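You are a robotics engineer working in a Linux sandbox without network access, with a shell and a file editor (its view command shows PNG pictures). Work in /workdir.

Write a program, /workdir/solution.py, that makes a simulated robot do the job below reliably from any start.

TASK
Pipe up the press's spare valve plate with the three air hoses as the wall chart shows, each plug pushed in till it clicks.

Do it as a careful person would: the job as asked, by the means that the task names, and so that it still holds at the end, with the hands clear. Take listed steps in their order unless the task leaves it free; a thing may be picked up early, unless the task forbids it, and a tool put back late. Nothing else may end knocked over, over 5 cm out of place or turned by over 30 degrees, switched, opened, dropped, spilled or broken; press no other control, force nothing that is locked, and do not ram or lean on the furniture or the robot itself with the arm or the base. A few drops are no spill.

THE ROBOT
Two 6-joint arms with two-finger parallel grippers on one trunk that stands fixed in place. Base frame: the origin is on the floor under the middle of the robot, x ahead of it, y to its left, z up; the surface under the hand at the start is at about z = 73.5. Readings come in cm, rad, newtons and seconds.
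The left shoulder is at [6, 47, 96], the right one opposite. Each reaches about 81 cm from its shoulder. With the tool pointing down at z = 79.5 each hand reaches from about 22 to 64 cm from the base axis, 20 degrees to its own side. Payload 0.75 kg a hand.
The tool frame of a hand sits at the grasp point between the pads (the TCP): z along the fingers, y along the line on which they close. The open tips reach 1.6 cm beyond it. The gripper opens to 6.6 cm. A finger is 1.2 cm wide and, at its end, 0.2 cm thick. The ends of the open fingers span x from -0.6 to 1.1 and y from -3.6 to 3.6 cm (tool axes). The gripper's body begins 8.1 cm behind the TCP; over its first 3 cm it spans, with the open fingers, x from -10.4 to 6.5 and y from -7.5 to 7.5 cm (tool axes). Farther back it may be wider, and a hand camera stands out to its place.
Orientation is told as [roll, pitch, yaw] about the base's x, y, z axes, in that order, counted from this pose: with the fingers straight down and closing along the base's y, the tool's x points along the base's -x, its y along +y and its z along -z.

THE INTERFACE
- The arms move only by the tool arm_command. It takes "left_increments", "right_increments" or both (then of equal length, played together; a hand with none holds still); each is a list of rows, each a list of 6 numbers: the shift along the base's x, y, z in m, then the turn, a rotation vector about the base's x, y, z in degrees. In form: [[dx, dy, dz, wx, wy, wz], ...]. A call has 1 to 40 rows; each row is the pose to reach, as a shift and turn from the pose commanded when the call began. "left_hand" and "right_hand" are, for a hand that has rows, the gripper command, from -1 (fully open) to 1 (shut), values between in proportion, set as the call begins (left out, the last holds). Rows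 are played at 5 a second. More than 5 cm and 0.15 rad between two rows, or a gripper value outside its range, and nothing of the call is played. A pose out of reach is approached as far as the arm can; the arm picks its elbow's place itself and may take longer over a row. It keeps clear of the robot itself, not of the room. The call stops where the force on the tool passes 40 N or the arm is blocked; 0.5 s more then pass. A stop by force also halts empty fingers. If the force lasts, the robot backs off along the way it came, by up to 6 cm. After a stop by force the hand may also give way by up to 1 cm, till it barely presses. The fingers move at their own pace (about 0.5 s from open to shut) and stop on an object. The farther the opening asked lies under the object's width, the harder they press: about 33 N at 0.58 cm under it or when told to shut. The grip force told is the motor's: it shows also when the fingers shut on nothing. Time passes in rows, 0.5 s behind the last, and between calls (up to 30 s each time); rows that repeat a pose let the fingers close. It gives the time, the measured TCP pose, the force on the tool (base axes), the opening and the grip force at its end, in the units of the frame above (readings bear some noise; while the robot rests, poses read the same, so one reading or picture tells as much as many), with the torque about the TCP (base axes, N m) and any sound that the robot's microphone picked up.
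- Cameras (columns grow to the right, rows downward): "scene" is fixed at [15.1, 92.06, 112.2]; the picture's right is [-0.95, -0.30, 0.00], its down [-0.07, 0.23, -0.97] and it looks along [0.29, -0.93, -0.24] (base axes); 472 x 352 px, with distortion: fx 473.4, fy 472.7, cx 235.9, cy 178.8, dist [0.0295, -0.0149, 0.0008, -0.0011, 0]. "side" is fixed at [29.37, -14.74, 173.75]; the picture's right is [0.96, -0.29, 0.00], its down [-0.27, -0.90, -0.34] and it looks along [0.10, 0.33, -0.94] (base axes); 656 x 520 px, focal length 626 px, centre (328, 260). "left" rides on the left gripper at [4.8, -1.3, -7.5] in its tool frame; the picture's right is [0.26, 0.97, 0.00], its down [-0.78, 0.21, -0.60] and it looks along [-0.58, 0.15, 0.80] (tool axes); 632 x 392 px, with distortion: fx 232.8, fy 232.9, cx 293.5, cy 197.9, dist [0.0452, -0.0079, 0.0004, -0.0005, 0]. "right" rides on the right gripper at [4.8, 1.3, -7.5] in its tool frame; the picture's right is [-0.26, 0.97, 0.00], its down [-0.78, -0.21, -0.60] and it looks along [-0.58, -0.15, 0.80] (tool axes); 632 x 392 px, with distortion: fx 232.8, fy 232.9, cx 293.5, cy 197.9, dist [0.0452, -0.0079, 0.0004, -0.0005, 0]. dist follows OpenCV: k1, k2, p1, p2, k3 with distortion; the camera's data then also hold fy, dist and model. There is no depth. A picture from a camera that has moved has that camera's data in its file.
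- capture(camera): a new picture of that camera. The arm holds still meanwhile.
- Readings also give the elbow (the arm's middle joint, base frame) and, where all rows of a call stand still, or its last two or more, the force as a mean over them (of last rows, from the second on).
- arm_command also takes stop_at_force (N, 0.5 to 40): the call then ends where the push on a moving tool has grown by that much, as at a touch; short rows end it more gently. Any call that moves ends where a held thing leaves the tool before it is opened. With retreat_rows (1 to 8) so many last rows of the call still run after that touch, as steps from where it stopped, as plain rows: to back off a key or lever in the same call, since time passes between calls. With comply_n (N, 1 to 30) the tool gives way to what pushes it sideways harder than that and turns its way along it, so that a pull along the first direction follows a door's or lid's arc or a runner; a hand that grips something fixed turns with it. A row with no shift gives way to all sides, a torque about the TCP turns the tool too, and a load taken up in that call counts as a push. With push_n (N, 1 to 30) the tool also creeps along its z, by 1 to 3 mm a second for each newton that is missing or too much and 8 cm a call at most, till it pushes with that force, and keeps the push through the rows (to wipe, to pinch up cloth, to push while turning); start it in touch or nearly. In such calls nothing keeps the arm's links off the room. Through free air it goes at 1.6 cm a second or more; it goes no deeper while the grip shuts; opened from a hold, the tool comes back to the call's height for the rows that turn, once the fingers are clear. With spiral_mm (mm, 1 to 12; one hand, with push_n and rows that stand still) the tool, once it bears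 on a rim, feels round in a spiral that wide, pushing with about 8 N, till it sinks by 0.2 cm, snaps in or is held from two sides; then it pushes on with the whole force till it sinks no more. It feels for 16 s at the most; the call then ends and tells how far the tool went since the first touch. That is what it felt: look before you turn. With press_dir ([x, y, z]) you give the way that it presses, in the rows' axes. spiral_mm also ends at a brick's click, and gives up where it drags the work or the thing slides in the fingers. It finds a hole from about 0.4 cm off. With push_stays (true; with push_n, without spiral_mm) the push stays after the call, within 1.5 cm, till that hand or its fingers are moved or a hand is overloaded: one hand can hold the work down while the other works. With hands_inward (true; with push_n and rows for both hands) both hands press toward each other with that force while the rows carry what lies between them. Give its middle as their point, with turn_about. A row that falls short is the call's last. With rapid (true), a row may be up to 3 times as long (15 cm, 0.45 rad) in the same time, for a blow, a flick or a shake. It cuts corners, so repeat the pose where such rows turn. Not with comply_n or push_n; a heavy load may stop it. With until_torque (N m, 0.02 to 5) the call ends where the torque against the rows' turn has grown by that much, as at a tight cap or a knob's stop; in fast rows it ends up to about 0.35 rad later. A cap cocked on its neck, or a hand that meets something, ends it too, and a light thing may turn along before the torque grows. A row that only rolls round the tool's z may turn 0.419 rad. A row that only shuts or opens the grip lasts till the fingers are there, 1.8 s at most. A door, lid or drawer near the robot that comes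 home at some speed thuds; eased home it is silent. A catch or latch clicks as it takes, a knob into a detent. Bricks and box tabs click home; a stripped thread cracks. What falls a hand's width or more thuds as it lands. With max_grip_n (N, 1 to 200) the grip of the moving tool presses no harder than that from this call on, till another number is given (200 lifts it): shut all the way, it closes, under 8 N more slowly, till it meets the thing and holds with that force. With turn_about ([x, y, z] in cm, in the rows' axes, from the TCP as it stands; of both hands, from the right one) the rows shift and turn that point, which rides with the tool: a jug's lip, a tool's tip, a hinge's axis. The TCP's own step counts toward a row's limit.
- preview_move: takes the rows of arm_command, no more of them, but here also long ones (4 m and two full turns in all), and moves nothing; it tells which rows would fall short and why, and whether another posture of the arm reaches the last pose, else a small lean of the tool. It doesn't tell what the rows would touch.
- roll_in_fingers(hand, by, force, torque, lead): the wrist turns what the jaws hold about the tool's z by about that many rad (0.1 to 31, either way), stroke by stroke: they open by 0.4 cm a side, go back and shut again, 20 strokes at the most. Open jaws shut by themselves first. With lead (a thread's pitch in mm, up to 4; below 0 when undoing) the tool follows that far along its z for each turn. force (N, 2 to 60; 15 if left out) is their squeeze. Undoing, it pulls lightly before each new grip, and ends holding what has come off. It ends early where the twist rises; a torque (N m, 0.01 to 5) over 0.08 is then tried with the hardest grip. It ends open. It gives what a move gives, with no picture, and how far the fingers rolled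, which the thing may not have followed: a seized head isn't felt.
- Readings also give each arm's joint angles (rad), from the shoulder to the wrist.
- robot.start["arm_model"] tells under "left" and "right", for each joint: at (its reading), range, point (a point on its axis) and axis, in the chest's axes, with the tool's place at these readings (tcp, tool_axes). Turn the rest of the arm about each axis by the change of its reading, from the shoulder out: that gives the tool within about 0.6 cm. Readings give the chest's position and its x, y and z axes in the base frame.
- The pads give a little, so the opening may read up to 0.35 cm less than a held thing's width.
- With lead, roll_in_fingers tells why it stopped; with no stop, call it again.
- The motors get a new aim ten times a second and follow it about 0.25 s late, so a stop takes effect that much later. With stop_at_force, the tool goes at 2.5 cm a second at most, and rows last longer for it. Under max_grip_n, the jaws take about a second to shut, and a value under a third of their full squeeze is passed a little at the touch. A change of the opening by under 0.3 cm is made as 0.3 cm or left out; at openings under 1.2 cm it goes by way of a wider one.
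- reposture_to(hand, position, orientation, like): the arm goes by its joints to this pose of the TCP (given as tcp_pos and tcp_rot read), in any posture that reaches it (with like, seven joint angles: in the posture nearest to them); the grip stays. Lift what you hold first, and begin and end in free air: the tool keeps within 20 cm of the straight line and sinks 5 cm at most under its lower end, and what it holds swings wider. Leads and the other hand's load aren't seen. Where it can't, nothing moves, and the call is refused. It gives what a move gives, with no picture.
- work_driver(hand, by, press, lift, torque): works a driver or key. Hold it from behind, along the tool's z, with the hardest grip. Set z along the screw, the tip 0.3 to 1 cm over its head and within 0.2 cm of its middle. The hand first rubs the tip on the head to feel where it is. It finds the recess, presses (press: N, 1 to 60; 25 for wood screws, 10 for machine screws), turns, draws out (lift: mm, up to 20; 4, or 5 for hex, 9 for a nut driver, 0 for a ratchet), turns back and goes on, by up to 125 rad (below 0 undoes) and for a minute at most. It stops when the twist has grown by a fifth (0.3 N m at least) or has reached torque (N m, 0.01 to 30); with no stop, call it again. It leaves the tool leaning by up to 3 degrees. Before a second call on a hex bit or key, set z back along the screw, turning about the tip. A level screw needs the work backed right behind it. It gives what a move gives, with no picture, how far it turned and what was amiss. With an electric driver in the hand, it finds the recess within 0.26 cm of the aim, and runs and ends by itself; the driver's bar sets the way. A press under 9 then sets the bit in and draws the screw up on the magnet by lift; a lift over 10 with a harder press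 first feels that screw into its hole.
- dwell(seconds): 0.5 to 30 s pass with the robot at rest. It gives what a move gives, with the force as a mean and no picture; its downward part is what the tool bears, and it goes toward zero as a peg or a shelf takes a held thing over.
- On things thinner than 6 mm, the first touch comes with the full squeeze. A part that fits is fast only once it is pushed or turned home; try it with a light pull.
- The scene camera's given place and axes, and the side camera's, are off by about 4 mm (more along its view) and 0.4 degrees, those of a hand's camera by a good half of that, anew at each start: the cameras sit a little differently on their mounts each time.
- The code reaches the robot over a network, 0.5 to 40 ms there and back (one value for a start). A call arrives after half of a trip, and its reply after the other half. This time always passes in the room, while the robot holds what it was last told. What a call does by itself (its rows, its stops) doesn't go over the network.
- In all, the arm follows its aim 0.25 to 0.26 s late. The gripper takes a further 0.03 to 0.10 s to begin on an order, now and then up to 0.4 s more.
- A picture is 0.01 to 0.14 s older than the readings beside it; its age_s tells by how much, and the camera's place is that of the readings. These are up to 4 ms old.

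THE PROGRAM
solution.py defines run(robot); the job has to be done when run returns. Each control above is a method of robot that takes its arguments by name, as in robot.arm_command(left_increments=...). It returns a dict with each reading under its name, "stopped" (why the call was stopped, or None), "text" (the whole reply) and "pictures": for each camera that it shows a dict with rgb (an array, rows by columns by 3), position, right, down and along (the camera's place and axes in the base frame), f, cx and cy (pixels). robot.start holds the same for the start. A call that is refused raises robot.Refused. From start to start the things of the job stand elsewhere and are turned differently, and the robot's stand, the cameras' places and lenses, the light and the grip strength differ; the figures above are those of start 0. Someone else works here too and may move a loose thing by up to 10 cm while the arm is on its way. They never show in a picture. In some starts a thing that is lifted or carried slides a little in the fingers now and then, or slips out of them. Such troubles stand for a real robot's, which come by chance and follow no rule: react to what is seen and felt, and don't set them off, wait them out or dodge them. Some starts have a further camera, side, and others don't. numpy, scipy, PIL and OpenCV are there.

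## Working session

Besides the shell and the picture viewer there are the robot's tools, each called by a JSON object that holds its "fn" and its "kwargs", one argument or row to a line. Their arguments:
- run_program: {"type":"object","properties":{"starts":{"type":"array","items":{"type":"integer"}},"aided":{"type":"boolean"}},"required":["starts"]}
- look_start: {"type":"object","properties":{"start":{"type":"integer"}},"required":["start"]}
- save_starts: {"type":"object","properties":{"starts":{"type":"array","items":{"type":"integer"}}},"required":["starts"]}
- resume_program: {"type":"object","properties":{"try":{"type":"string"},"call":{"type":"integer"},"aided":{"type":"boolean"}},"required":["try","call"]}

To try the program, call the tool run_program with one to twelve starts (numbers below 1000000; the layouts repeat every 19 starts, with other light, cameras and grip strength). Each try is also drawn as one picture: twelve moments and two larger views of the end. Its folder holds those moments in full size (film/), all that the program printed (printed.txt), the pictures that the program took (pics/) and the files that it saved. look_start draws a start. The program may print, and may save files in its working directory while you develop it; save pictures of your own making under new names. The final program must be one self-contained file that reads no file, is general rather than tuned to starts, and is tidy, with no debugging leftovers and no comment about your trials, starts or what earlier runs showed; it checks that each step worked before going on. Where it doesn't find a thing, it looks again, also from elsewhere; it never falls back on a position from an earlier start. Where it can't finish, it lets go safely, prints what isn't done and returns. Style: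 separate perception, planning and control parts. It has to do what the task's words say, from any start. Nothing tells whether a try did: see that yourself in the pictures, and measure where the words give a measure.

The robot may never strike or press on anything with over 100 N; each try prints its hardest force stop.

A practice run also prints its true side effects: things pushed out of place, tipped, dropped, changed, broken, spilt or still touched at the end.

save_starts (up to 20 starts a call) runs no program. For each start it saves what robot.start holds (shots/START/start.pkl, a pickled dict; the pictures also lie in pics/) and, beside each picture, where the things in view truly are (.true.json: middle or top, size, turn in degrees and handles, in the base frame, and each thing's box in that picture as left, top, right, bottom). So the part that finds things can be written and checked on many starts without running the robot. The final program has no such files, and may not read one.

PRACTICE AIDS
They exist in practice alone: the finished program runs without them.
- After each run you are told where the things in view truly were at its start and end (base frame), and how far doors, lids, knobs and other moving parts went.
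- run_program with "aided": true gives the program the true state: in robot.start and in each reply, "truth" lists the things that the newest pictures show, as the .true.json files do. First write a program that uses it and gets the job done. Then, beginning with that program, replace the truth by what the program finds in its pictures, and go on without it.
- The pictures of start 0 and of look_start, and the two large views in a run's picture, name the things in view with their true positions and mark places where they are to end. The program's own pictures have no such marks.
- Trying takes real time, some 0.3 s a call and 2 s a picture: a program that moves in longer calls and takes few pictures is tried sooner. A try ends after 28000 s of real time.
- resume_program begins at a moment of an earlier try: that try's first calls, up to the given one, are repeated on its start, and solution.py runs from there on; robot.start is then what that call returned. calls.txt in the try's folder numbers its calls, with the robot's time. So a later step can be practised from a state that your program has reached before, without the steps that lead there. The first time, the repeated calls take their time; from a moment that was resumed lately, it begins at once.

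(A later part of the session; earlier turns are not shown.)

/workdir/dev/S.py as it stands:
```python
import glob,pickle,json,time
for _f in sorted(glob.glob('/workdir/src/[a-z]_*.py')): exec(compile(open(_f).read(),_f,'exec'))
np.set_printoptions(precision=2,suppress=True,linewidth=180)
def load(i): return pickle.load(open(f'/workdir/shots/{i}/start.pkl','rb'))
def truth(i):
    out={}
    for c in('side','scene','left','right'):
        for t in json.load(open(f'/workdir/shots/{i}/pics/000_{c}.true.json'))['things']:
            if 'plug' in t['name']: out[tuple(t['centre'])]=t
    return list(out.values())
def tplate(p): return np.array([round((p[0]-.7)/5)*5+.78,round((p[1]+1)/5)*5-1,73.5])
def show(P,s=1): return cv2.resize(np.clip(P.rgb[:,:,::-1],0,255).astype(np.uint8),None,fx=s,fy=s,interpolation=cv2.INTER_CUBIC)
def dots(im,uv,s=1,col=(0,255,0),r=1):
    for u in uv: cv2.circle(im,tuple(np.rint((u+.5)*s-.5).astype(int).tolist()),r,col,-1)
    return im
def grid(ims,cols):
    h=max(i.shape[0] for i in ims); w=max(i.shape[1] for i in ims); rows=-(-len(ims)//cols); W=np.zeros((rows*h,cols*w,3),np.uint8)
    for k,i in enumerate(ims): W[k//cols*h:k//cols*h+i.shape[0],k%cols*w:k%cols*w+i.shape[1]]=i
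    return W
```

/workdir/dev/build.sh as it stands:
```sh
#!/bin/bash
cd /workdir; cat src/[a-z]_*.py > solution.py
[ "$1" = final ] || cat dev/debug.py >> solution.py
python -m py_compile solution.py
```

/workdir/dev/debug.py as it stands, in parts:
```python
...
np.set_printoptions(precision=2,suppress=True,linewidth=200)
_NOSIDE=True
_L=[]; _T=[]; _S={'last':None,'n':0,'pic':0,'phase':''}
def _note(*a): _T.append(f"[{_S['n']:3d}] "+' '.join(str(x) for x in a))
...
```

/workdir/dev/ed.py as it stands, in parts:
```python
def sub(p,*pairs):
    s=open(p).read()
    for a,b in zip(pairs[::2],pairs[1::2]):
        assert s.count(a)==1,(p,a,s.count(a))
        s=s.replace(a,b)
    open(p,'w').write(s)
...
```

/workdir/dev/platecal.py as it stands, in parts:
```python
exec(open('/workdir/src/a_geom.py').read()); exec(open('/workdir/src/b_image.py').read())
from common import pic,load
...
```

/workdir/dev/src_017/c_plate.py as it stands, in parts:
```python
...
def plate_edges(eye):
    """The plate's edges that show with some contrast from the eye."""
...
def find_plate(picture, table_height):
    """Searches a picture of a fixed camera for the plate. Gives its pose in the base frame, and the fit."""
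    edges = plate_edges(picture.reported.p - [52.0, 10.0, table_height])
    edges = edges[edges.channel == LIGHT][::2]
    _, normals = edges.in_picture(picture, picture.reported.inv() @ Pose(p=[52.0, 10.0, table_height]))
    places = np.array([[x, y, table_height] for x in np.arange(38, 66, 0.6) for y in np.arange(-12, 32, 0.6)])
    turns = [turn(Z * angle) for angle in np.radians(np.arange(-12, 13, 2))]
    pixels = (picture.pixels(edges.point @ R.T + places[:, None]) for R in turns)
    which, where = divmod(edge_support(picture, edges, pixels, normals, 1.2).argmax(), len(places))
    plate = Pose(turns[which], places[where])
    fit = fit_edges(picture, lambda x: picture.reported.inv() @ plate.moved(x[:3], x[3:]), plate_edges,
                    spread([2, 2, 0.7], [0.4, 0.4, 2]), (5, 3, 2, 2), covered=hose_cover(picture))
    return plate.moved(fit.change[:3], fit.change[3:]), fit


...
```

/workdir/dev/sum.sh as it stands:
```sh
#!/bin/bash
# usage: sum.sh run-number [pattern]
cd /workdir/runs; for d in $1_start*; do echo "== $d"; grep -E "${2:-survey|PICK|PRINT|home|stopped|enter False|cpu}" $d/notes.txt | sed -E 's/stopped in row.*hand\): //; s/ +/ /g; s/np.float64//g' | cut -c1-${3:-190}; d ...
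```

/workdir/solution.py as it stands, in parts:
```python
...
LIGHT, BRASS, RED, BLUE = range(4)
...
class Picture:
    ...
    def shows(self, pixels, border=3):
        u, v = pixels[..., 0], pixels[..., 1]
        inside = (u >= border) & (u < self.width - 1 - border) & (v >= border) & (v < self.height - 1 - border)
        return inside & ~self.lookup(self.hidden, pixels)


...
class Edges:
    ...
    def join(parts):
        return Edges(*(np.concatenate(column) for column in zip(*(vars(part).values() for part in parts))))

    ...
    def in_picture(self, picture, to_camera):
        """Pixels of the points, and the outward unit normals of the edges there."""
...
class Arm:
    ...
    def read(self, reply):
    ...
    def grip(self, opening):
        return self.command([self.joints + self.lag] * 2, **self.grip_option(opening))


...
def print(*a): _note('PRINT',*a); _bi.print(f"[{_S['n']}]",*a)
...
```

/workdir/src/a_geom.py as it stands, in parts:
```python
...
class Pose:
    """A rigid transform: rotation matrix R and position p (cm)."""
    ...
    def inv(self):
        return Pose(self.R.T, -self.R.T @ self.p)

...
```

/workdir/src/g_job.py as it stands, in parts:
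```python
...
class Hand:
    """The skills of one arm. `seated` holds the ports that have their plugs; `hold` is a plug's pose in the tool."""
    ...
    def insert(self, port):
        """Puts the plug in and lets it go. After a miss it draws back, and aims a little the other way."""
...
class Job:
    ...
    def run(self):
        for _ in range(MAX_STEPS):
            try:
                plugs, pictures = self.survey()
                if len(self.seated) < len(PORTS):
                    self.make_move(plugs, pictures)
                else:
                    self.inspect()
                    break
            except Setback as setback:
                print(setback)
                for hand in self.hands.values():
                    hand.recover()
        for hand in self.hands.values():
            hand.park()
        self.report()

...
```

```bash
cd /workdir; dev/sum.sh 022 "enter False|home False|PRINT|SHORT|thud|DRAG" 150; python dev/x3.py 022 | tail -8; grep -h "press" runs/022_*/notes.txt | sed -E 's/.* F \[ *([-0-9.]+) +([-0-9.]+) +([-0-9.]+) *\].*/\1 \2 \3/' | awk '{n=sqrt($1*$1+$2*$2+$3*$3); if(n>m)m=n; if(n>34)c++} END{print m,c,NR}'
```

```text
== 022_start14779
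[466] PRINT All six plugs are home.
== 022_start152006
[484] PRINT All six plugs are home.
== 022_start234556
[195] enter False plug [ -2.67 -18.04 4.1 0.17 -0.29] F [-24.8 -11. 3.5] w 1.36 true [ -2.58 -18. 4.03 0. 0. ]
[278] enter False plug [-2.67 1.83 4.2 -0.22 -0.78] F [-25.3 10.8 3.2] w 1.29 true [-2.58 1.8 4.12 1. -3. ]
[488] PRINT All six plugs are home.
== 022_start28514
[428] PRINT All six plugs are home.
== 022_start380023
[343] enter False plug [-2.6 1.67 4.34 -0.12 -0.71] F [-19.7 6.3 4. ] w 1.35 true [-2.58 1.7 4.38 0. -1. ]
[484] PRINT All six plugs are home.
== 022_start49405
[463] enter False plug [ -2.57 -17.74 4.04 0.22 1.02] F [-12.5 0.6 4.2] w 1.27 true [ -2.58 -17.7 4.07 1. 0. ]
[483] enter False plug [ -2.56 -18.06 4.26 0.16 -0.58] F [-18.7 -4.3 3.1] w 1.27 true [ -2.58 -18.1 4.3 0. -1. ]
[562] PRINT All six plugs are home.
== 022_start513011
[436] PRINT All six plugs are home.
== 022_start633335
[513] PRINT All six plugs are home.
== 022_start779010
[190] enter False plug [-2.51 -8.1 4.04 -0.25 -0.77] F [-17.6 7.2 2.8] w 1.36 true [-2.58 -8.1 4.12 0. -1. ]
[416] enter False plug [ -2.7 -18.48 4.23 -0.2 -0.19] F [-13.3 1.2 3.8] w 1.29 true [ -2.58 -18.5 4.18 -1. -1. ]
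[493] PRINT All six plugs are home.
== 022_start855007
[350] enter False plug [-2.62 2.03 4.22 0.37 -0.55] F [-18.1 6.3 3.4] w 1.36 true [-2.58 2.1 4.2 0. -1. ]
[495] PRINT All six plugs are home.
== 022_start95000
[ 43] enter False plug [-2.62 21.95 4.07 0.03 -0.99] F [-18.7 0.9 5. ] w 1.37 true [-2.58 22. 4.12 0. -2. ]
[479] PRINT All six plugs are home.
== 022_start950015
[325] enter False plug [-2.57 1.75 4.2 -0.7 -0.99] F [-23.5 10.3 2. ] w 1.35 true [-2.58 1.8 4.22 -1. -2. ]
[463] PRINT All six plugs are home.
15 325 B l False [-0.5   0.   -0.05] [ 0.01 -0.11 -0.05] [ 0.04 -0.24 -0.16] | cmd [ 0.45  0.61 -1.46] got [ 0.44  1.01 -2.07] | cmd [ 0.37  0.68 -1.33] got [ 0.02  0.64 -1.08] lag [ 0.1   0.88 -0.38]
OUT l 13 ok 0.92 [-0.58  0.    0.04]±[0.15 0.06 0.05] [-0.07  0.01  0.07]±[0.07 0.06 0.1 ] [ 0.23 -0.    0.02]±[0.1  0.05 0.12]
P l 12 ok 1.00 [-0.58 -0.03  0.06]±[0.14 0.07 0.04] [-0.1  -0.01  0.07]±[0.08 0.07 0.07] [ 0.26 -0.03  0.04]±[0.07 0.05 0.05]
A l 12 ok 1.00 [-0.51  0.    0.04]±[0.13 0.06 0.05] [-0.04 -0.03  0.05]±[0.11 0.08 0.07] [ 0.23 -0.04  0.01]±[0.09 0.07 0.08]
B l 16 ok 0.75 [-0.58  0.02 -0.04]±[0.09 0.05 0.05] [-0.02  0.06  0.01]±[0.08 0.1  0.06] [ 0.15 -0.05 -0.03]±[0.12 0.1  0.12]
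CAP l 13 ok 0.92 [-0.56 -0.04  0.07]±[0.13 0.07 0.07] [-0.07 -0.03  0.06]±[0.09 0.07 0.09] [ 0.18 -0.08 -0.02]±[0.09 0.08 0.1 ]
ROD l 3 ok 0.67 [-0.3  -0.03 -0.  ]±[0.08 0.05 0.05] [ 0.05 -0.04 -0.03]±[0.09 0.07 0.08] [ 0.11 -0.25 -0.09]±[0.12 0.2  0.13]
ROD r 13 ok 0.77 [-0.48  0.01 -0.04]±[0.15 0.05 0.06] [-0.09  0.03 -0.03]±[0.07 0.1  0.11] [ 0.12  0.1  -0.1 ]±[0.1  0.12 0.21]
33.9932  1650
```

View /workdir/runs/022_start49405/film.png

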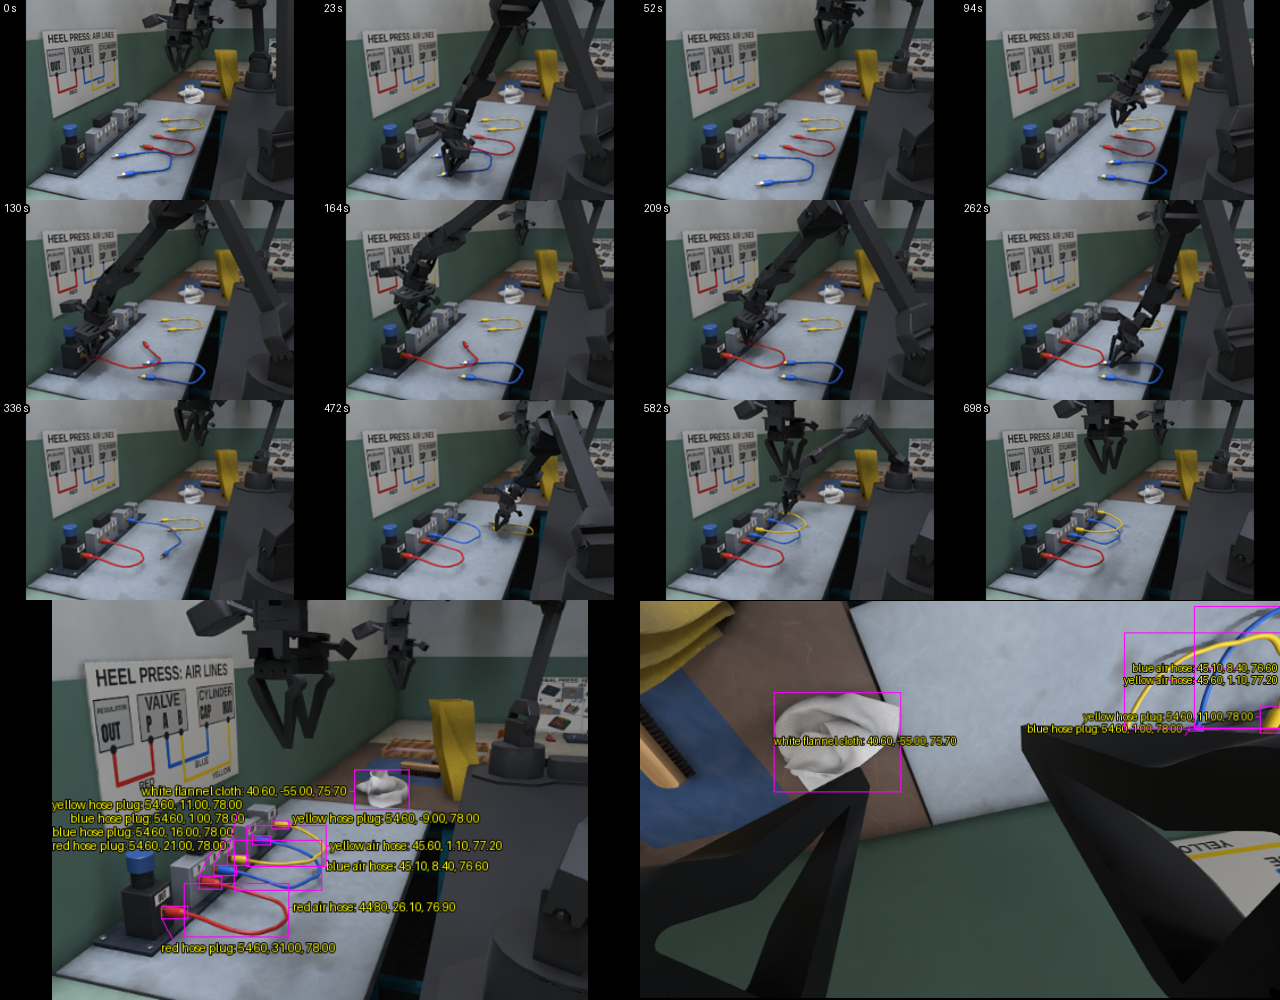

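```bash
cd /workdir && python - <<'E'
import glob,re
tot=0;bad=0;six=0
for d in sorted(glob.glob('runs/01[67]_*')+glob.glob('runs/02[12]_*')):
    prev=set(); home=set(); port=None
    for l in open(d+'/notes.txt'):
        if 'INSERT' in l: port=l.split('INSERT')[1].split()[0]
        if 'home True' in l: home.add(port)
        if ' survey ' in l:
            w=l.split('survey')[1].split(); s=set(w[1].split('/')) if len(w)>1 and '(' not in w[1] else set(); tot+=1; six+=w[0]!='2'
            if s!=home: bad+=1; print(d,l[:7],s^home)
print(tot,bad,six)
E
python -m pyflakes solution.py 2>&1 | head -3; python - <<'E'
import re,glob
s=''.join(open(f).read() for f in sorted(glob.glob('/workdir/src/[a-z]_*.py')))
names=set(re.findall(r'(?:def|class) (\w+)',s))|set(re.findall(r'\b[A-Z][A-Z_]{2,}\b',s))|set(re.findall(r'self\.(\w+)',s))
print([n for n in names if len(re.findall(r'\b'+n+r'\b',s))<2])
E
```

```text
443 0 47
python3.13: No module named pyflakes
['__getitem__', 'ROD', '__matmul__', 'OUT', 'ZXY', 'CAP', '__call__']
```

```bash
cd /workdir && python - <<'E'
import sys; sys.path.insert(0,'dev')
from ed import *
s=open('src/a_geom.py').read()
open('src/a_geom.py','w').write('''"""Pipes up the valve plate with three air hoses as the wall chart shows.

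Perception fits models of the plate, the fingers and the plugs to the edges in the pictures; each sight of the plate
also tells where the hand truly is. Planning chooses which plug goes next, with which arm and grasp, and what has to be
moved out of the way first. Control takes the plug, lines it up by sight and pushes it in till it clicks. The table is
surveyed anew after every move, and at the end each plug is looked at from close by.

Lengths are in cm, forces in N.
"""
'''+s)
sub('src/c_plate.py','''    edges = plate_edges(picture.reported.p - [52.0, 10.0, table_height])
    edges = edges[edges.channel == LIGHT][::2]
    _, normals = edges.in_picture(picture, picture.reported.inv() @ Pose(p=[52.0, 10.0, table_height]))
    places = np.array([[x, y, table_height] for x in np.arange(38, 66, 0.6) for y in np.arange(-12, 32, 0.6)])
''','''    places = np.array([[x, y, table_height] for x in np.arange(38, 66, 0.6) for y in np.arange(-12, 32, 0.6)])
    edges = plate_edges(picture.reported.p - places.mean(0))
    edges = edges[edges.channel == LIGHT][::2]
    _, normals = edges.in_picture(picture, picture.reported.inv() @ Pose(p=places.mean(0)))
''')
sub('src/g_job.py','''            except Setback as setback:
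                print(setback)''','''            except (Setback, np.linalg.LinAlgError) as setback:
                print(setback)''')
sub('dev/debug.py','_NOSIDE=True','_NOSIDE=False')
E
cat > dev/drops.py <<'E'
_haul=Hand.haul; _C={'h':0,'l':0}
def _drop(s): _note('INJECTED DROP'); s.arm.grip(3.0); s.arm.grip(0.0)
def _h(s,*goals):
    if s.hold is not None:
        _C['h']+=1
        if _C['h'] in (2,6):
            _haul(s,*goals[:-1]); _drop(s); goals=goals[-1:]
    _haul(s,*goals)
Hand.haul=_h
_lu=Hand.line_up
def _l(s,*a):
    _lu(s,*a); _C['l']+=1
    if _C['l'] in (3,6): _drop(s)
Hand.line_up=_l
E
dev/build.sh; cat dev/drops.py >> solution.py; python -m py_compile solution.py
```

```text
(no output)
```

{"fn": "run_program", "kwargs": {
  "starts": [76,80,84,90,93],
  "aided": true
}}

```text
start 76: the program ran to its end; ended at 722 s after 572 calls; force stops 0; side effects: none; picture: runs/023_start76/film.png
truly, at the start (base frame, cm): red air hose middle [38.1, 19.1, 73.9]; red hose plug middle [49.3, 20.6, 74.2], turned -112.0 degrees; red hose plug middle [45.2, 10.4, 74.2], turned -112.0 degrees; blue air hose middle [25.7, 17.4, 73.8]; blue hose plug middle [32.0, 26.7, 74.2], turned -64.0 degrees; blue hose plug middle [37.1, 17.0, 74.3], turned -62.0 degrees; yellow air hose middle [38.1, -13.6, 73.9]; yellow hose plug middle [44.8, -4.5, 74.2], turned -65.0 degrees; yellow hose plug middle [49.4, -14.5, 74.2], turned -65.0 degrees; chestnut lift middle [30.1, 63.5, 75.2], turned 0.0 degrees
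truly, at the end (base frame, cm): red air hose middle [44.8, 31.0, 76.9]; red hose plug middle [54.6, 36.0, 78.0], turned -90.0 degrees; red hose plug middle [54.6, 26.0, 78.0], turned -90.0 degrees; blue air hose middle [45.0, 13.6, 76.8]; blue hose plug middle [54.6, 21.0, 78.0], turned -90.0 degrees; blue hose plug middle [54.6, 6.0, 78.0], turned -90.0 degrees; yellow air hose middle [45.6, 6.1, 77.2]; yellow hose plug middle [54.6, 16.0, 78.0], turned -89.0 degrees; yellow hose plug middle [54.6, -3.9, 78.0], turned -92.0 degrees; white flannel cloth middle [40.6, -50.0, 75.7], its own corners [[40.2, -50.7, 73.6], [48.8, -59.8, 73.6], [40.6, -56.0, 79.6], [38.1, -36.5, 73.6]], 30% lying open; cork filler middle [23.5, 54.8, 75.1], turned 0.0 degrees; chestnut lift middle [30.1, 63.5, 75.2], turned 0.0 degrees; ribbed heel tip middle [22.5, 63.5, 75.3], turned -90.0 degrees
[91] the fingers do not hold the red plug alone
[197] the fingers do not hold the blue plug alone
[293] the fingers do not hold the blue plug alone
[407] the fingers do not hold the yellow plug alone
[572] All six plugs are home.

start 80: the program ran to its end; ended at 754 s after 578 calls; force stops 0; side effects: none; picture: runs/023_start80/film.png
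truly, at the start (base frame, cm): red air hose middle [29.3, 5.1, 73.9]; red hose plug middle [37.8, 12.4, 74.2], turned -78.0 degrees; red hose plug middle [40.0, 1.7, 74.2], turned -79.0 degrees; blue air hose middle [29.8, 35.0, 73.9]; blue hose plug middle [41.0, 36.1, 74.2], turned -114.0 degrees; blue hose plug middle [36.6, 26.0, 74.2], turned -114.0 degrees; yellow air hose middle [31.4, -2.4, 74.4]; yellow hose plug middle [42.2, -7.3, 74.3], turned -141.0 degrees; yellow hose plug middle [32.0, -13.4, 74.2], turned -145.0 degrees; chestnut lift middle [25.1, 58.5, 75.2], turned 0.0 degrees
truly, at the end (base frame, cm): red air hose middle [39.8, 26.1, 76.9]; red hose plug middle [49.6, 31.0, 78.0], turned -90.0 degrees; red hose plug middle [49.6, 21.0, 78.0], turned -90.0 degrees; blue air hose middle [40.1, 8.6, 76.8]; blue hose plug middle [49.6, 16.0, 78.0], turned -90.0 degrees; blue hose plug middle [49.6, 1.0, 78.0], turned -90.0 degrees; yellow air hose middle [40.6, 1.1, 77.1]; yellow hose plug middle [49.6, 11.0, 78.0], turned -90.0 degrees; yellow hose plug middle [49.6, -9.0, 78.0], turned -90.0 degrees; white flannel cloth middle [35.6, -55.0, 75.7], its own corners [[35.2, -55.7, 73.6], [43.8, -64.8, 73.6], [35.6, -61.0, 79.6], [33.1, -41.5, 73.6]], 30% lying open; chestnut lift middle [25.1, 58.5, 75.2], turned 0.0 degrees; soling parts board middle [13.5, 60.0, 74.2], turned -90.0 degrees
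[127] the fingers do not hold the red plug alone
[241] the fingers do not hold the blue plug alone
[329] the fingers do not hold the blue plug alone
[430] the fingers do not hold the yellow plug alone
[578] All six plugs are home.

start 84: the program ran to its end; ended at 876 s after 695 calls; force stops 0; side effects: none; picture: runs/023_start84/film.png
truly, at the start (base frame, cm): red air hose middle [31.8, 14.9, 74.1]; red hose plug middle [42.1, 18.6, 74.2], turned -100.0 degrees; red hose plug middle [41.1, 8.9, 74.3], turned -95.0 degrees; blue air hose middle [31.6, 34.5, 73.9]; blue hose plug middle [42.5, 37.5, 74.2], turned -104.0 degrees; blue hose plug middle [39.9, 26.8, 74.2], turned -104.0 degrees; yellow air hose middle [34.4, 7.8, 73.9]; yellow hose plug middle [44.1, 13.6, 74.2], turned -88.0 degrees; yellow hose plug middle [44.4, 2.6, 74.2], turned -88.0 degrees; cork filler middle [18.5, 54.8, 75.1], turned 0.0 degrees
truly, at the end (base frame, cm): red air hose middle [39.8, 31.0, 77.0]; red hose plug middle [49.6, 36.0, 78.0], turned -90.0 degrees; red hose plug middle [49.6, 26.0, 78.0], turned -90.0 degrees; blue air hose middle [40.0, 13.4, 77.0]; blue hose plug middle [49.6, 21.0, 78.0], turned -90.0 degrees; blue hose plug middle [49.6, 6.0, 78.0], turned -90.0 degrees; yellow air hose middle [40.6, 6.0, 76.9]; yellow hose plug middle [49.6, 16.0, 78.0], turned -89.0 degrees; yellow hose plug middle [49.6, -4.0, 78.0], turned -91.0 degrees; white flannel cloth middle [35.6, -50.0, 75.7], its own corners [[35.2, -50.7, 73.6], [43.8, -59.8, 73.6], [35.6, -56.0, 79.6], [33.1, -36.5, 73.6]], 30% lying open; cork filler middle [18.5, 54.8, 75.1], turned 0.0 degrees; chestnut lift middle [25.1, 63.5, 75.2], turned 0.0 degrees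; ribbed heel tip middle [17.5, 63.5, 75.3], turned -90.0 degrees
[150] the fingers do not hold the red plug alone
[264] the fingers do not hold the yellow plug alone
[362] the fingers do not hold the yellow plug alone
[414] the fingers do not hold the yellow plug alone
[695] All six plugs are home.

start 90: the program ran to its end; ended at 762 s after 612 calls; force stops 0; side effects: none; picture: runs/023_start90/film.png
truly, at the start (base frame, cm): red air hose middle [32.3, -4.1, 74.1]; red hose plug middle [42.7, -2.0, 74.2], turned -110.0 degrees; red hose plug middle [41.0, -11.0, 74.3], turned -100.0 degrees; blue air hose middle [33.6, 18.5, 73.9]; blue hose plug middle [43.7, 23.4, 74.2], turned -93.0 degrees; blue hose plug middle [43.1, 12.4, 74.2], turned -93.0 degrees; yellow air hose middle [34.6, -12.3, 73.9]; yellow hose plug middle [44.2, -6.4, 74.2], turned -88.0 degrees; yellow hose plug middle [44.6, -17.4, 74.2], turned -88.0 degrees
truly, at the end (base frame, cm): red air hose middle [39.8, 21.0, 76.9]; red hose plug middle [49.6, 26.0, 78.0], turned -90.0 degrees; red hose plug middle [49.6, 16.0, 78.0], turned -90.0 degrees; blue air hose middle [40.0, 3.5, 76.9]; blue hose plug middle [49.6, 11.0, 78.0], turned -90.0 degrees; blue hose plug middle [49.6, -4.0, 78.0], turned -91.0 degrees; yellow air hose middle [40.6, -4.0, 76.9]; yellow hose plug middle [49.6, 6.0, 78.0], turned -90.0 degrees; yellow hose plug middle [49.6, -14.0, 78.0], turned -91.0 degrees; cork filler middle [18.5, 44.8, 75.1], turned 0.0 degrees; chestnut lift middle [25.1, 53.5, 75.2], turned 0.0 degrees; soling parts board middle [13.5, 55.0, 74.2], turned -90.0 degrees; white flannel cloth middle [35.6, -60.0, 75.7], its own corners [[35.2, -60.7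, 73.6], [43.8, -69.8, 73.6], [35.6, -66.0, 79.6], [33.1, -46.5, 73.6]], 30% lying open; star nut middle [32.5, 65.5, 74.4], turned 90.0 degrees; right-foot leather outsole middle [13.5, 64.0, 75.1], turned 0.0 degrees
[109] the fingers do not hold the red plug alone
[212] the fingers do not hold the yellow plug alone
[313] the fingers do not hold the yellow plug alone
[377] the fingers do not hold the yellow plug alone
[612] All six plugs are home.

start 93: the program ran to its end; ended at 905 s after 718 calls; force stops 0; side effects: none; picture: runs/023_start93/film.png
truly, at the start (base frame, cm): red air hose middle [35.6, 12.5, 74.1]; red hose plug middle [46.7, 17.5, 74.2], turned -91.0 degrees; red hose plug middle [44.0, 4.8, 74.3], turned -102.0 degrees; blue air hose middle [26.2, 21.2, 73.9]; blue hose plug middle [35.6, 27.4, 74.2], turned -83.0 degrees; blue hose plug middle [36.4, 17.3, 74.3], turned -82.0 degrees; yellow air hose middle [38.8, 2.8, 73.9]; yellow hose plug middle [46.8, 10.4, 74.2], turned -77.0 degrees; yellow hose plug middle [50.0, -0.6, 74.2], turned -80.0 degrees
truly, at the end (base frame, cm): red air hose middle [44.8, 31.0, 76.9]; red hose plug middle [54.6, 36.0, 78.0], turned -90.0 degrees; red hose plug middle [54.6, 26.0, 78.0], turned -90.0 degrees; blue air hose middle [45.1, 13.4, 76.9]; blue hose plug middle [54.6, 21.0, 78.0], turned -90.0 degrees; blue hose plug middle [54.6, 6.0, 78.0], turned -90.0 degrees; yellow air hose middle [45.6, 6.0, 76.9]; yellow hose plug middle [54.6, 16.0, 78.0], turned -90.0 degrees; yellow hose plug middle [54.6, -4.0, 78.0], turned -91.0 degrees; white flannel cloth middle [40.6, -50.0, 75.7], its own corners [[40.2, -50.7, 73.6], [48.8, -59.8, 73.6], [40.6, -56.0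, 79.6], [38.1, -36.5, 73.6]], 30% lying open; cork filler middle [23.5, 54.8, 75.1], turned 0.0 degrees; chestnut lift middle [30.1, 63.5, 75.2], turned 0.0 degrees; ribbed heel tip middle [22.5, 63.5, 75.3], turned -90.0 degrees
[133] the fingers do not hold the red plug alone
[193] the fingers do not hold the red plug alone
[391] the fingers do not hold the yellow plug alone
[433] the fingers do not hold the yellow plug alone
[718] All six plugs are home.
```

```bash
cd /workdir && dev/build.sh final && cp -r src dev/src_final1 && wc -l solution.py && grep -n -i -E "truth|open\(|pickle|debug|imwrite|imread|start [0-9]|trial" solution.py; awk 'length>120' solution.py | wc -l; sed -n 1,26p solution.py; tail -12 solution.py; md5sum solution.py; python -c "print([n%19 for n in (114000,133020,171040,209060,247080,285100,323120,361140,399160,437180,475200,513220)])"
```

```text
1797 solution.py
0
"""Pipes up the valve plate with three air hoses as the wall chart shows.

Perception fits models of the plate, the fingers and the plugs to the edges in the pictures; each sight of the plate
also tells where the hand truly is. Planning chooses which plug goes next, with which arm and grasp, and what has to be
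moved out of the way first. Control takes the plug, lines it up by sight and pushes it in till it clicks. The table is
surveyed anew after every move, and at the end each plug is looked at from close by.

Lengths are in cm, forces in N.
"""
import itertools
from collections import Counter
from dataclasses import dataclass, field
from functools import cache, partial

import cv2
import numpy as np
from scipy import ndimage
from scipy.linalg import block_diag
from scipy.spatial.transform import Rotation


# ======================================================================================
# Geometry
# ======================================================================================

X, Y, Z = np.eye(3)
        elif doubtful:
            print(f"Not sure that the plug is right home in {', '.join(sorted(doubtful))}.")
        else:
            print("All six plugs are home.")


def run(robot):
    to_work, fixed = find_work_frame(robot)
    if to_work is None:
        print("Not done: the valve plate was not found, and no hose is plugged in.")
    else:
        Job(robot, to_work, fixed).run()
9a016e07afe192d91f44bd90ef9baf61  solution.py
[0, 1, 2, 3, 4, 5, 6, 7, 8, 9, 10, 11]
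```

{"fn": "run_program", "kwargs": {
  "starts": [114000,133020,171040,209060,247080,285100,323120,361140,399160,437180,475200,513220]
}}

```text
start 114000: the program ran to its end; ended at 677 s after 576 calls; force stops 0; side effects: none; picture: runs/024_start114000/film.png
truly, at the start (base frame, cm): red air hose middle [38.1, 19.1, 73.9]; red hose plug middle [49.3, 20.6, 74.2], turned -112.0 degrees; red hose plug middle [45.2, 10.4, 74.2], turned -112.0 degrees; blue air hose middle [25.7, 17.4, 73.8]; blue hose plug middle [32.0, 26.7, 74.2], turned -64.0 degrees; blue hose plug middle [37.1, 17.0, 74.3], turned -62.0 degrees; yellow air hose middle [38.1, -13.6, 73.9]; yellow hose plug middle [44.8, -4.5, 74.2], turned -65.0 degrees; yellow hose plug middle [49.4, -14.5, 74.2], turned -65.0 degrees
truly, at the end (base frame, cm): red air hose middle [44.8, 31.1, 76.8]; red hose plug middle [54.6, 36.0, 78.0], turned -90.0 degrees; red hose plug middle [54.6, 26.0, 78.0], turned -90.0 degrees; blue air hose middle [45.1, 13.4, 76.6]; blue hose plug middle [54.6, 21.0, 78.0], turned -90.0 degrees; blue hose plug middle [54.6, 6.0, 78.0], turned -91.0 degrees; yellow air hose middle [45.6, 6.1, 77.3]; yellow hose plug middle [54.6, 16.0, 78.0], turned -89.0 degrees; yellow hose plug middle [54.6, -3.9, 78.0], turned -93.0 degrees; white flannel cloth middle [40.6, -50.0, 75.7], its own corners [[40.2, -50.7, 73.6], [48.8, -59.8, 73.6], [40.6, -56.0, 79.6], [38.1, -36.5, 73.6]], 30% lying open; cork filler middle [23.5, 54.8, 75.1], turned 0.0 degrees; chestnut lift middle [30.1, 63.5, 75.2], turned 0.0 degrees; ribbed heel tip middle [22.5, 63.5, 75.3], turned -90.0 degrees
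the blue plug did not click into CAP
All six plugs are home.

start 133020: the program ran to its end; ended at 539 s after 489 calls; force stops 0; side effects: none; picture: runs/024_start133020/film.png
truly, at the start (base frame, cm): red air hose middle [39.8, 20.5, 73.9]; red hose plug middle [49.0, 27.0, 74.2], turned -84.0 degrees; red hose plug middle [50.1, 16.1, 74.2], turned -84.0 degrees; blue air hose middle [28.3, 27.1, 73.9]; blue hose plug middle [38.2, 32.9, 74.2], turned -90.0 degrees; blue hose plug middle [38.0, 20.8, 74.3], turned -94.0 degrees; yellow air hose middle [37.6, 2.5, 73.9]; yellow hose plug middle [48.7, 4.2, 74.2], turned -110.0 degrees; yellow hose plug middle [44.9, -6.1, 74.2], turned -110.0 degrees; cork filler middle [23.5, 49.8, 75.1], turned 0.0 degrees
truly, at the end (base frame, cm): red air hose middle [44.8, 26.0, 76.9]; red hose plug middle [54.6, 31.0, 78.0], turned -90.0 degrees; red hose plug middle [54.6, 21.0, 78.0], turned -90.0 degrees; blue air hose middle [45.0, 8.4, 76.9]; blue hose plug middle [54.6, 16.0, 78.0], turned -90.0 degrees; blue hose plug middle [54.6, 1.0, 78.0], turned -90.0 degrees; yellow air hose middle [45.6, 1.1, 76.8]; yellow hose plug middle [54.6, 11.0, 78.0], turned -90.0 degrees; yellow hose plug middle [54.6, -8.9, 78.0], turned -91.0 degrees; cork filler middle [23.5, 49.8, 75.1], turned 0.0 degrees; white flannel cloth middle [40.6, -55.0, 75.7], its own corners [[40.2, -55.7, 73.6], [48.8, -64.7, 73.6], [40.6, -61.0, 79.6], [38.1, -41.5, 73.6]], 30% lying open; chestnut lift middle [30.1, 58.5, 75.2], turned 0.0 degrees; soling parts board middle [18.5, 60.0, 74.2], turned -90.0 degrees
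All six plugs are home.

start 171040: the program ran to its end; ended at 571 s after 472 calls; force stops 0; side effects: none; picture: runs/024_start171040/film.png
truly, at the start (base frame, cm): red air hose middle [32.2, 28.2, 73.9]; red hose plug middle [42.3, 33.2, 74.2], turned -93.0 degrees; red hose plug middle [41.8, 22.2, 74.2], turned -93.0 degrees; blue air hose middle [29.9, 40.4, 74.1]; blue hose plug middle [41.1, 39.6, 74.2], turned -122.0 degrees; blue hose plug middle [35.7, 31.0, 74.3], turned -119.0 degrees; yellow air hose middle [28.7, -11.1, 73.9]; yellow hose plug middle [33.6, -1.0, 74.2], turned -55.0 degrees; yellow hose plug middle [39.9, -10.0, 74.2], turned -55.0 degrees; cork filler middle [18.5, 54.8, 75.1], turned 0.0 degrees
truly, at the end (base frame, cm): red air hose middle [39.8, 31.0, 77.0]; red hose plug middle [49.6, 36.0, 78.0], turned -90.0 degrees; red hose plug middle [49.6, 26.0, 78.0], turned -90.0 degrees; blue air hose middle [40.1, 13.3, 76.6]; blue hose plug middle [49.6, 21.0, 78.0], turned -90.0 degrees; blue hose plug middle [49.6, 6.0, 78.0], turned -91.0 degrees; yellow air hose middle [40.6, 6.0, 77.2]; yellow hose plug middle [49.6, 16.0, 78.0], turned -89.0 degrees; yellow hose plug middle [49.6, -4.0, 78.0], turned -90.0 degrees; white flannel cloth middle [35.6, -50.0, 75.7], its own corners [[35.2, -50.7, 73.6], [43.8, -59.8, 73.6], [35.6, -56.0, 79.6], [33.1, -36.5, 73.6]], 30% lying open; cork filler middle [18.5, 54.8, 75.1], turned 0.0 degrees; ribbed heel tip middle [17.5, 63.5, 75.3], turned -90.0 degrees
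All six plugs are home.

start 209060: the program ran to its end; ended at 572 s after 486 calls; force stops 0; side effects: none; picture: runs/024_start209060/film.png
truly, at the start (base frame, cm): red air hose middle [36.9, 21.0, 73.9]; red hose plug middle [47.7, 24.3, 74.2], turned -102.0 degrees; red hose plug middle [45.4, 13.5, 74.2], turned -102.0 degrees; blue air hose middle [26.5, 23.7, 73.9]; blue hose plug middle [36.1, 30.3, 74.2], turned -83.0 degrees; blue hose plug middle [36.6, 18.4, 74.3], turned -88.0 degrees; yellow air hose middle [30.7, -1.5, 73.9]; yellow hose plug middle [35.5, 8.7, 74.2], turned -54.0 degrees; yellow hose plug middle [41.9, -0.2, 74.2], turned -54.0 degrees
truly, at the end (base frame, cm): red air hose middle [44.8, 36.1, 76.9]; red hose plug middle [54.6, 41.0, 78.0], turned -90.0 degrees; red hose plug middle [54.6, 31.0, 78.0], turned -90.0 degrees; blue air hose middle [45.1, 18.4, 76.6]; blue hose plug middle [54.6, 26.0, 78.0], turned -90.0 degrees; blue hose plug middle [54.6, 11.0, 78.0], turned -90.0 degrees; yellow air hose middle [45.6, 10.9, 77.2]; yellow hose plug middle [54.6, 21.0, 78.0], turned -90.0 degrees; yellow hose plug middle [54.6, 1.0, 78.0], turned -90.0 degrees; white flannel cloth middle [40.6, -45.0, 75.7], its own corners [[40.2, -45.7, 73.6], [48.8, -54.7, 73.6], [40.6, -51.0, 79.6], [38.1, -31.5, 73.6]], 30% lying open; cork filler middle [23.5, 59.8, 75.1], turned 0.0 degrees
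All six plugs are home.

start 247080: the program ran to its end; ended at 617 s after 514 calls; force stops 0; side effects: none; picture: runs/024_start247080/film.png
truly, at the start (base frame, cm): red air hose middle [29.3, 5.1, 73.9]; red hose plug middle [37.8, 12.4, 74.2], turned -78.0 degrees; red hose plug middle [40.0, 1.7, 74.2], turned -79.0 degrees; blue air hose middle [29.8, 35.0, 73.9]; blue hose plug middle [41.0, 36.1, 74.2], turned -114.0 degrees; blue hose plug middle [36.6, 26.0, 74.2], turned -114.0 degrees; yellow air hose middle [31.4, -2.4, 74.4]; yellow hose plug middle [42.2, -7.3, 74.3], turned -141.0 degrees; yellow hose plug middle [32.0, -13.4, 74.2], turned -145.0 degrees
truly, at the end (base frame, cm): red air hose middle [39.8, 26.0, 76.9]; red hose plug middle [49.6, 31.0, 78.0], turned -90.0 degrees; red hose plug middle [49.6, 21.0, 78.0], turned -90.0 degrees; blue air hose middle [40.1, 8.4, 76.6]; blue hose plug middle [49.6, 16.0, 78.0], turned -90.0 degrees; blue hose plug middle [49.6, 1.0, 78.0], turned -91.0 degrees; yellow air hose middle [40.6, 1.1, 77.3]; yellow hose plug middle [49.6, 11.0, 78.0], turned -89.0 degrees; yellow hose plug middle [49.6, -8.9, 78.0], turned -92.0 degrees; cork filler middle [18.5, 49.8, 75.1], turned 0.0 degrees; white flannel cloth middle [35.6, -55.0, 75.7], its own corners [[35.2, -55.7, 73.6], [43.8, -64.8, 73.6], [35.6, -61.0, 79.6], [33.1, -41.5, 73.6]], 30% lying open; chestnut lift middle [25.1, 58.5, 75.2], turned 0.0 degrees; ribbed heel tip middle [17.5, 58.5, 75.3], turned -90.0 degrees; soling parts board middle [13.5, 60.0, 74.2], turned -90.0 degrees
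All six plugs are home.

start 285100: the program ran to its end; ended at 619 s after 506 calls; force stops 0; side effects: none; picture: runs/024_start285100/film.png
truly, at the start (base frame, cm): red air hose middle [32.6, 10.0, 74.1]; red hose plug middle [42.7, 13.7, 74.3], turned -100.0 degrees; red hose plug middle [42.1, 4.6, 74.2], turned -91.0 degrees; blue air hose middle [37.4, 20.7, 73.9]; blue hose plug middle [42.0, 31.0, 74.2], turned -53.0 degrees; blue hose plug middle [48.6, 22.2, 74.2], turned -53.0 degrees; yellow air hose middle [33.2, -12.8, 73.9]; yellow hose plug middle [38.6, -2.9, 74.2], turned -58.0 degrees; yellow hose plug middle [44.5, -12.2, 74.2], turned -58.0 degrees; cork filler middle [23.5, 49.8, 75.1], turned 0.0 degrees; chestnut lift middle [30.1, 58.5, 75.2], turned 0.0 degrees
truly, at the end (base frame, cm): red air hose middle [44.8, 26.1, 76.9]; red hose plug middle [54.6, 31.0, 78.0], turned -90.0 degrees; red hose plug middle [54.6, 21.0, 78.0], turned -90.0 degrees; blue air hose middle [45.1, 8.4, 76.6]; blue hose plug middle [54.6, 16.0, 78.0], turned -90.0 degrees; blue hose plug middle [54.6, 1.0, 78.0], turned -90.0 degrees; yellow air hose middle [45.6, 1.1, 77.2]; yellow hose plug middle [54.6, 11.0, 78.0], turned -89.0 degrees; yellow hose plug middle [54.6, -9.0, 78.0], turned -90.0 degrees; cork filler middle [23.5, 49.8, 75.1], turned 0.0 degrees; white flannel cloth middle [40.6, -55.0, 75.7], its own corners [[40.2, -55.7, 73.6], [48.8, -64.7, 73.6], [40.6, -61.0, 79.6], [38.1, -41.5, 73.6]], 30% lying open; chestnut lift middle [30.1, 58.5, 75.2], turned 0.0 degrees; soling parts board middle [18.5, 60.0, 74.2], turned -90.0 degrees
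All six plugs are home.

start 323120: the program ran to its end; ended at 706 s after 554 calls; force stops 0; side effects: none; picture: runs/024_start323120/film.png
truly, at the start (base frame, cm): red air hose middle [33.1, 18.2, 73.9]; red hose plug middle [41.2, 26.1, 74.2], turned -75.0 degrees; red hose plug middle [44.1, 15.5, 74.2], turned -75.0 degrees; blue air hose middle [24.8, 28.8, 74.0]; blue hose plug middle [35.9, 31.5, 74.2], turned -105.0 degrees; blue hose plug middle [32.6, 20.2, 74.3], turned -110.0 degrees; yellow air hose middle [32.0, -18.8, 73.9]; yellow hose plug middle [38.8, -9.8, 74.2], turned -67.0 degrees; yellow hose plug middle [43.2, -19.9, 74.2], turned -67.0 degrees
truly, at the end (base frame, cm): red air hose middle [39.8, 26.0, 76.8]; red hose plug middle [49.6, 31.0, 78.0], turned -90.0 degrees; red hose plug middle [49.6, 21.0, 78.0], turned -90.0 degrees; blue air hose middle [40.1, 8.3, 76.9]; blue hose plug middle [49.6, 16.0, 78.0], turned -90.0 degrees; blue hose plug middle [49.6, 1.0, 78.0], turned -90.0 degrees; yellow air hose middle [40.6, 1.0, 76.9]; yellow hose plug middle [49.6, 11.0, 78.0], turned -89.0 degrees; yellow hose plug middle [49.6, -9.0, 78.0], turned -90.0 degrees; cork filler middle [18.5, 49.8, 75.1], turned 0.0 degrees; white flannel cloth middle [35.6, -55.0, 75.7], its own corners [[35.2, -55.7, 73.6], [43.8, -64.8, 73.6], [35.6, -61.0, 79.6], [33.1, -41.5, 73.6]], 30% lying open; ribbed heel tip middle [17.5, 58.5, 75.3], turned -90.0 degrees; soling parts board middle [13.5, 60.0, 74.2], turned -90.0 degrees
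All six plugs are home.

start 361140: the program ran to its end; ended at 634 s after 537 calls; force stops 0; side effects: none; picture: runs/024_start361140/film.png
truly, at the start (base frame, cm): red air hose middle [23.6, 4.1, 74.1]; red hose plug middle [29.5, 13.2, 74.3], turned -62.0 degrees; red hose plug middle [34.3, 5.4, 74.2], turned -54.0 degrees; blue air hose middle [26.2, 12.0, 73.9]; blue hose plug middle [33.0, 20.8, 74.2], turned -67.0 degrees; blue hose plug middle [37.5, 10.8, 74.2], turned -67.0 degrees; yellow air hose middle [27.2, -10.2, 73.9]; yellow hose plug middle [34.4, -1.6, 74.2], turned -69.0 degrees; yellow hose plug middle [38.3, -11.8, 74.2], turned -69.0 degrees
truly, at the end (base frame, cm): red air hose middle [34.8, 26.0, 76.9]; red hose plug middle [44.6, 31.0, 78.0], turned -90.0 degrees; red hose plug middle [44.6, 21.0, 78.0], turned -90.0 degrees; blue air hose middle [35.1, 8.3, 76.6]; blue hose plug middle [44.6, 16.0, 78.0], turned -90.0 degrees; blue hose plug middle [44.6, 1.0, 78.0], turned -91.0 degrees; yellow air hose middle [35.6, 1.0, 77.2]; yellow hose plug middle [44.6, 11.0, 78.0], turned -89.0 degrees; yellow hose plug middle [44.6, -9.0, 78.0], turned -90.0 degrees; white flannel cloth middle [30.6, -55.0, 75.7], its own corners [[30.2, -55.7, 73.6], [38.8, -64.8, 73.6], [30.6, -61.0, 79.6], [28.1, -41.5, 73.6]], 30% lying open; chestnut lift middle [20.1, 58.5, 75.2], turned 0.0 degrees; soling parts board middle [8.5, 60.0, 74.2], turned -90.0 degrees
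the yellow plug sits badly in the fingers
All six plugs are home.

start 399160: the program ran to its end; ended at 560 s after 465 calls; force stops 0; side effects: none; picture: runs/024_start399160/film.png
truly, at the start (base frame, cm): red air hose middle [31.8, 14.9, 74.1]; red hose plug middle [42.1, 18.6, 74.2], turned -100.0 degrees; red hose plug middle [41.1, 8.9, 74.3], turned -95.0 degrees; blue air hose middle [31.6, 34.5, 73.9]; blue hose plug middle [42.5, 37.5, 74.2], turned -104.0 degrees; blue hose plug middle [39.9, 26.8, 74.2], turned -104.0 degrees; yellow air hose middle [34.4, 7.8, 73.9]; yellow hose plug middle [44.1, 13.6, 74.2], turned -88.0 degrees; yellow hose plug middle [44.4, 2.6, 74.2], turned -88.0 degrees; cork filler middle [18.5, 54.8, 75.1], turned 0.0 degrees; chestnut lift middle [25.1, 63.5, 75.2], turned 0.0 degrees; ribbed heel tip middle [17.5, 63.5, 75.3], turned -90.0 degrees
truly, at the end (base frame, cm): red air hose middle [39.8, 31.0, 76.9]; red hose plug middle [49.6, 36.0, 78.0], turned -90.0 degrees; red hose plug middle [49.6, 26.0, 78.0], turned -90.0 degrees; blue air hose middle [40.0, 13.4, 76.9]; blue hose plug middle [49.6, 21.0, 78.0], turned -90.0 degrees; blue hose plug middle [49.6, 6.0, 78.0], turned -90.0 degrees; yellow air hose middle [40.6, 6.0, 77.0]; yellow hose plug middle [49.6, 16.0, 78.0], turned -89.0 degrees; yellow hose plug middle [49.6, -4.0, 78.0], turned -90.0 degrees; white flannel cloth middle [35.6, -50.0, 75.7], its own corners [[35.2, -50.7, 73.6], [43.8, -59.7, 73.6], [35.6, -56.0, 79.6], [33.1, -36.5, 73.6]], 30% lying open; cork filler middle [18.5, 54.8, 75.1], turned 0.0 degrees; chestnut lift middle [25.1, 63.5, 75.2], turned 0.0 degrees; ribbed heel tip middle [17.5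, 63.5, 75.3], turned -90.0 degrees
All six plugs are home.

start 437180: the program ran to its end; ended at 572 s after 467 calls; force stops 0; side effects: none; picture: runs/024_start437180/film.png
truly, at the start (base frame, cm): red air hose middle [36.9, 14.6, 73.9]; red hose plug middle [47.3, 19.0, 74.2], turned -96.0 degrees; red hose plug middle [46.1, 8.1, 74.2], turned -96.0 degrees; blue air hose middle [26.5, 27.7, 73.9]; blue hose plug middle [35.1, 35.0, 74.2], turned -79.0 degrees; blue hose plug middle [37.2, 24.2, 74.2], turned -79.0 degrees; yellow air hose middle [37.3, -2.2, 73.9]; yellow hose plug middle [48.5, -0.6, 74.2], turned -112.0 degrees; yellow hose plug middle [44.5, -10.9, 74.2], turned -111.0 degrees; cork filler middle [23.5, 54.8, 75.1], turned 0.0 degrees
truly, at the end (base frame, cm): red air hose middle [44.8, 30.9, 76.7]; red hose plug middle [54.6, 36.0, 78.0], turned -89.0 degrees; red hose plug middle [54.6, 26.0, 78.0], turned -90.0 degrees; blue air hose middle [45.1, 13.4, 76.7]; blue hose plug middle [54.6, 21.0, 78.0], turned -90.0 degrees; blue hose plug middle [54.6, 6.0, 78.0], turned -90.0 degrees; yellow air hose middle [45.6, 6.1, 77.4]; yellow hose plug middle [54.6, 16.0, 78.0], turned -89.0 degrees; yellow hose plug middle [54.6, -3.9, 78.0], turned -93.0 degrees; white flannel cloth middle [40.6, -50.0, 75.7], its own corners [[40.2, -50.7, 73.6], [48.8, -59.8, 73.6], [40.6, -56.0, 79.6], [38.1, -36.5, 73.6]], 30% lying open; chestnut lift middle [30.1, 63.5, 75.2], turned 0.0 degrees; ribbed heel tip middle [22.5, 63.5, 75.3], turned -90.0 degrees
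All six plugs are home.

start 475200: the program ran to its end; ended at 559 s after 459 calls; force stops 0; side effects: none; picture: runs/024_start475200/film.png
truly, at the start (base frame, cm): red air hose middle [35.2, 11.4, 73.9]; red hose plug middle [43.2, 19.4, 74.2], turned -74.0 degrees; red hose plug middle [46.2, 8.8, 74.2], turned -74.0 degrees; blue air hose middle [30.5, 33.0, 73.9]; blue hose plug middle [40.3, 38.6, 74.2], turned -90.0 degrees; blue hose plug middle [40.3, 27.6, 74.2], turned -90.0 degrees; yellow air hose middle [32.3, -6.7, 73.9]; yellow hose plug middle [42.6, -2.1, 74.2], turned -95.0 degrees; yellow hose plug middle [41.6, -13.1, 74.2], turned -95.0 degrees; cork filler middle [23.5, 54.8, 75.1], turned 0.0 degrees
truly, at the end (base frame, cm): red air hose middle [44.8, 31.1, 76.8]; red hose plug middle [54.6, 36.0, 78.0], turned -90.0 degrees; red hose plug middle [54.6, 26.0, 78.0], turned -90.0 degrees; blue air hose middle [45.1, 13.5, 76.8]; blue hose plug middle [54.6, 21.0, 78.0], turned -90.0 degrees; blue hose plug middle [54.6, 6.0, 78.0], turned -90.0 degrees; yellow air hose middle [45.6, 6.1, 77.2]; yellow hose plug middle [54.6, 16.0, 78.0], turned -90.0 degrees; yellow hose plug middle [54.6, -3.9, 78.0], turned -92.0 degrees; white flannel cloth middle [40.6, -50.0, 75.7], its own corners [[40.2, -50.7, 73.6], [48.8, -59.8, 73.6], [40.6, -56.0, 79.6], [38.1, -36.5, 73.6]], 30% lying open; cork filler middle [23.5, 54.8, 75.1], turned 0.0 degrees; chestnut lift middle [30.1, 63.5, 75.2], turned 0.0 degrees; ribbed heel tip middle [22.5, 63.5, 75.3], turned -90.0 degrees
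All six plugs are home.

start 513220: the program ran to its end; ended at 541 s after 453 calls; force stops 0; side effects: none; picture: runs/024_start513220/film.png
truly, at the start (base frame, cm): red air hose middle [34.3, 8.4, 73.9]; red hose plug middle [43.7, 16.5, 74.2], turned -77.0 degrees; red hose plug middle [44.2, 1.0, 74.2], turned -100.0 degrees; blue air hose middle [24.5, 19.6, 73.9]; blue hose plug middle [30.0, 29.5, 74.2], turned -58.0 degrees; blue hose plug middle [35.8, 20.2, 74.2], turned -58.0 degrees; yellow air hose middle [34.4, 7.6, 74.1]; yellow hose plug middle [45.0, 3.4, 74.2], turned -140.0 degrees; yellow hose plug middle [36.3, -3.3, 74.2], turned -140.0 degrees
truly, at the end (base frame, cm): red air hose middle [39.8, 26.1, 76.9]; red hose plug middle [49.6, 31.0, 78.0], turned -90.0 degrees; red hose plug middle [49.6, 21.0, 78.0], turned -90.0 degrees; blue air hose middle [40.0, 8.4, 76.9]; blue hose plug middle [49.6, 16.0, 78.0], turned -90.0 degrees; blue hose plug middle [49.6, 1.0, 78.0], turned -90.0 degrees; yellow air hose middle [40.6, 1.0, 76.9]; yellow hose plug middle [49.6, 11.0, 78.0], turned -90.0 degrees; yellow hose plug middle [49.6, -9.0, 78.0], turned -91.0 degrees; white flannel cloth middle [35.6, -55.0, 75.7], its own corners [[35.2, -55.7, 73.6], [43.8, -64.8, 73.6], [35.6, -61.0, 79.6], [33.1, -41.5, 73.6]], 30% lying open; chestnut lift middle [25.1, 58.5, 75.2], turned 0.0 degrees; ribbed heel tip middle [17.5, 58.5, 75.3], turned -90.0 degrees; soling parts board middle [13.5, 60.0, 74.2], turned -90.0 degrees
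All six plugs are home.
```

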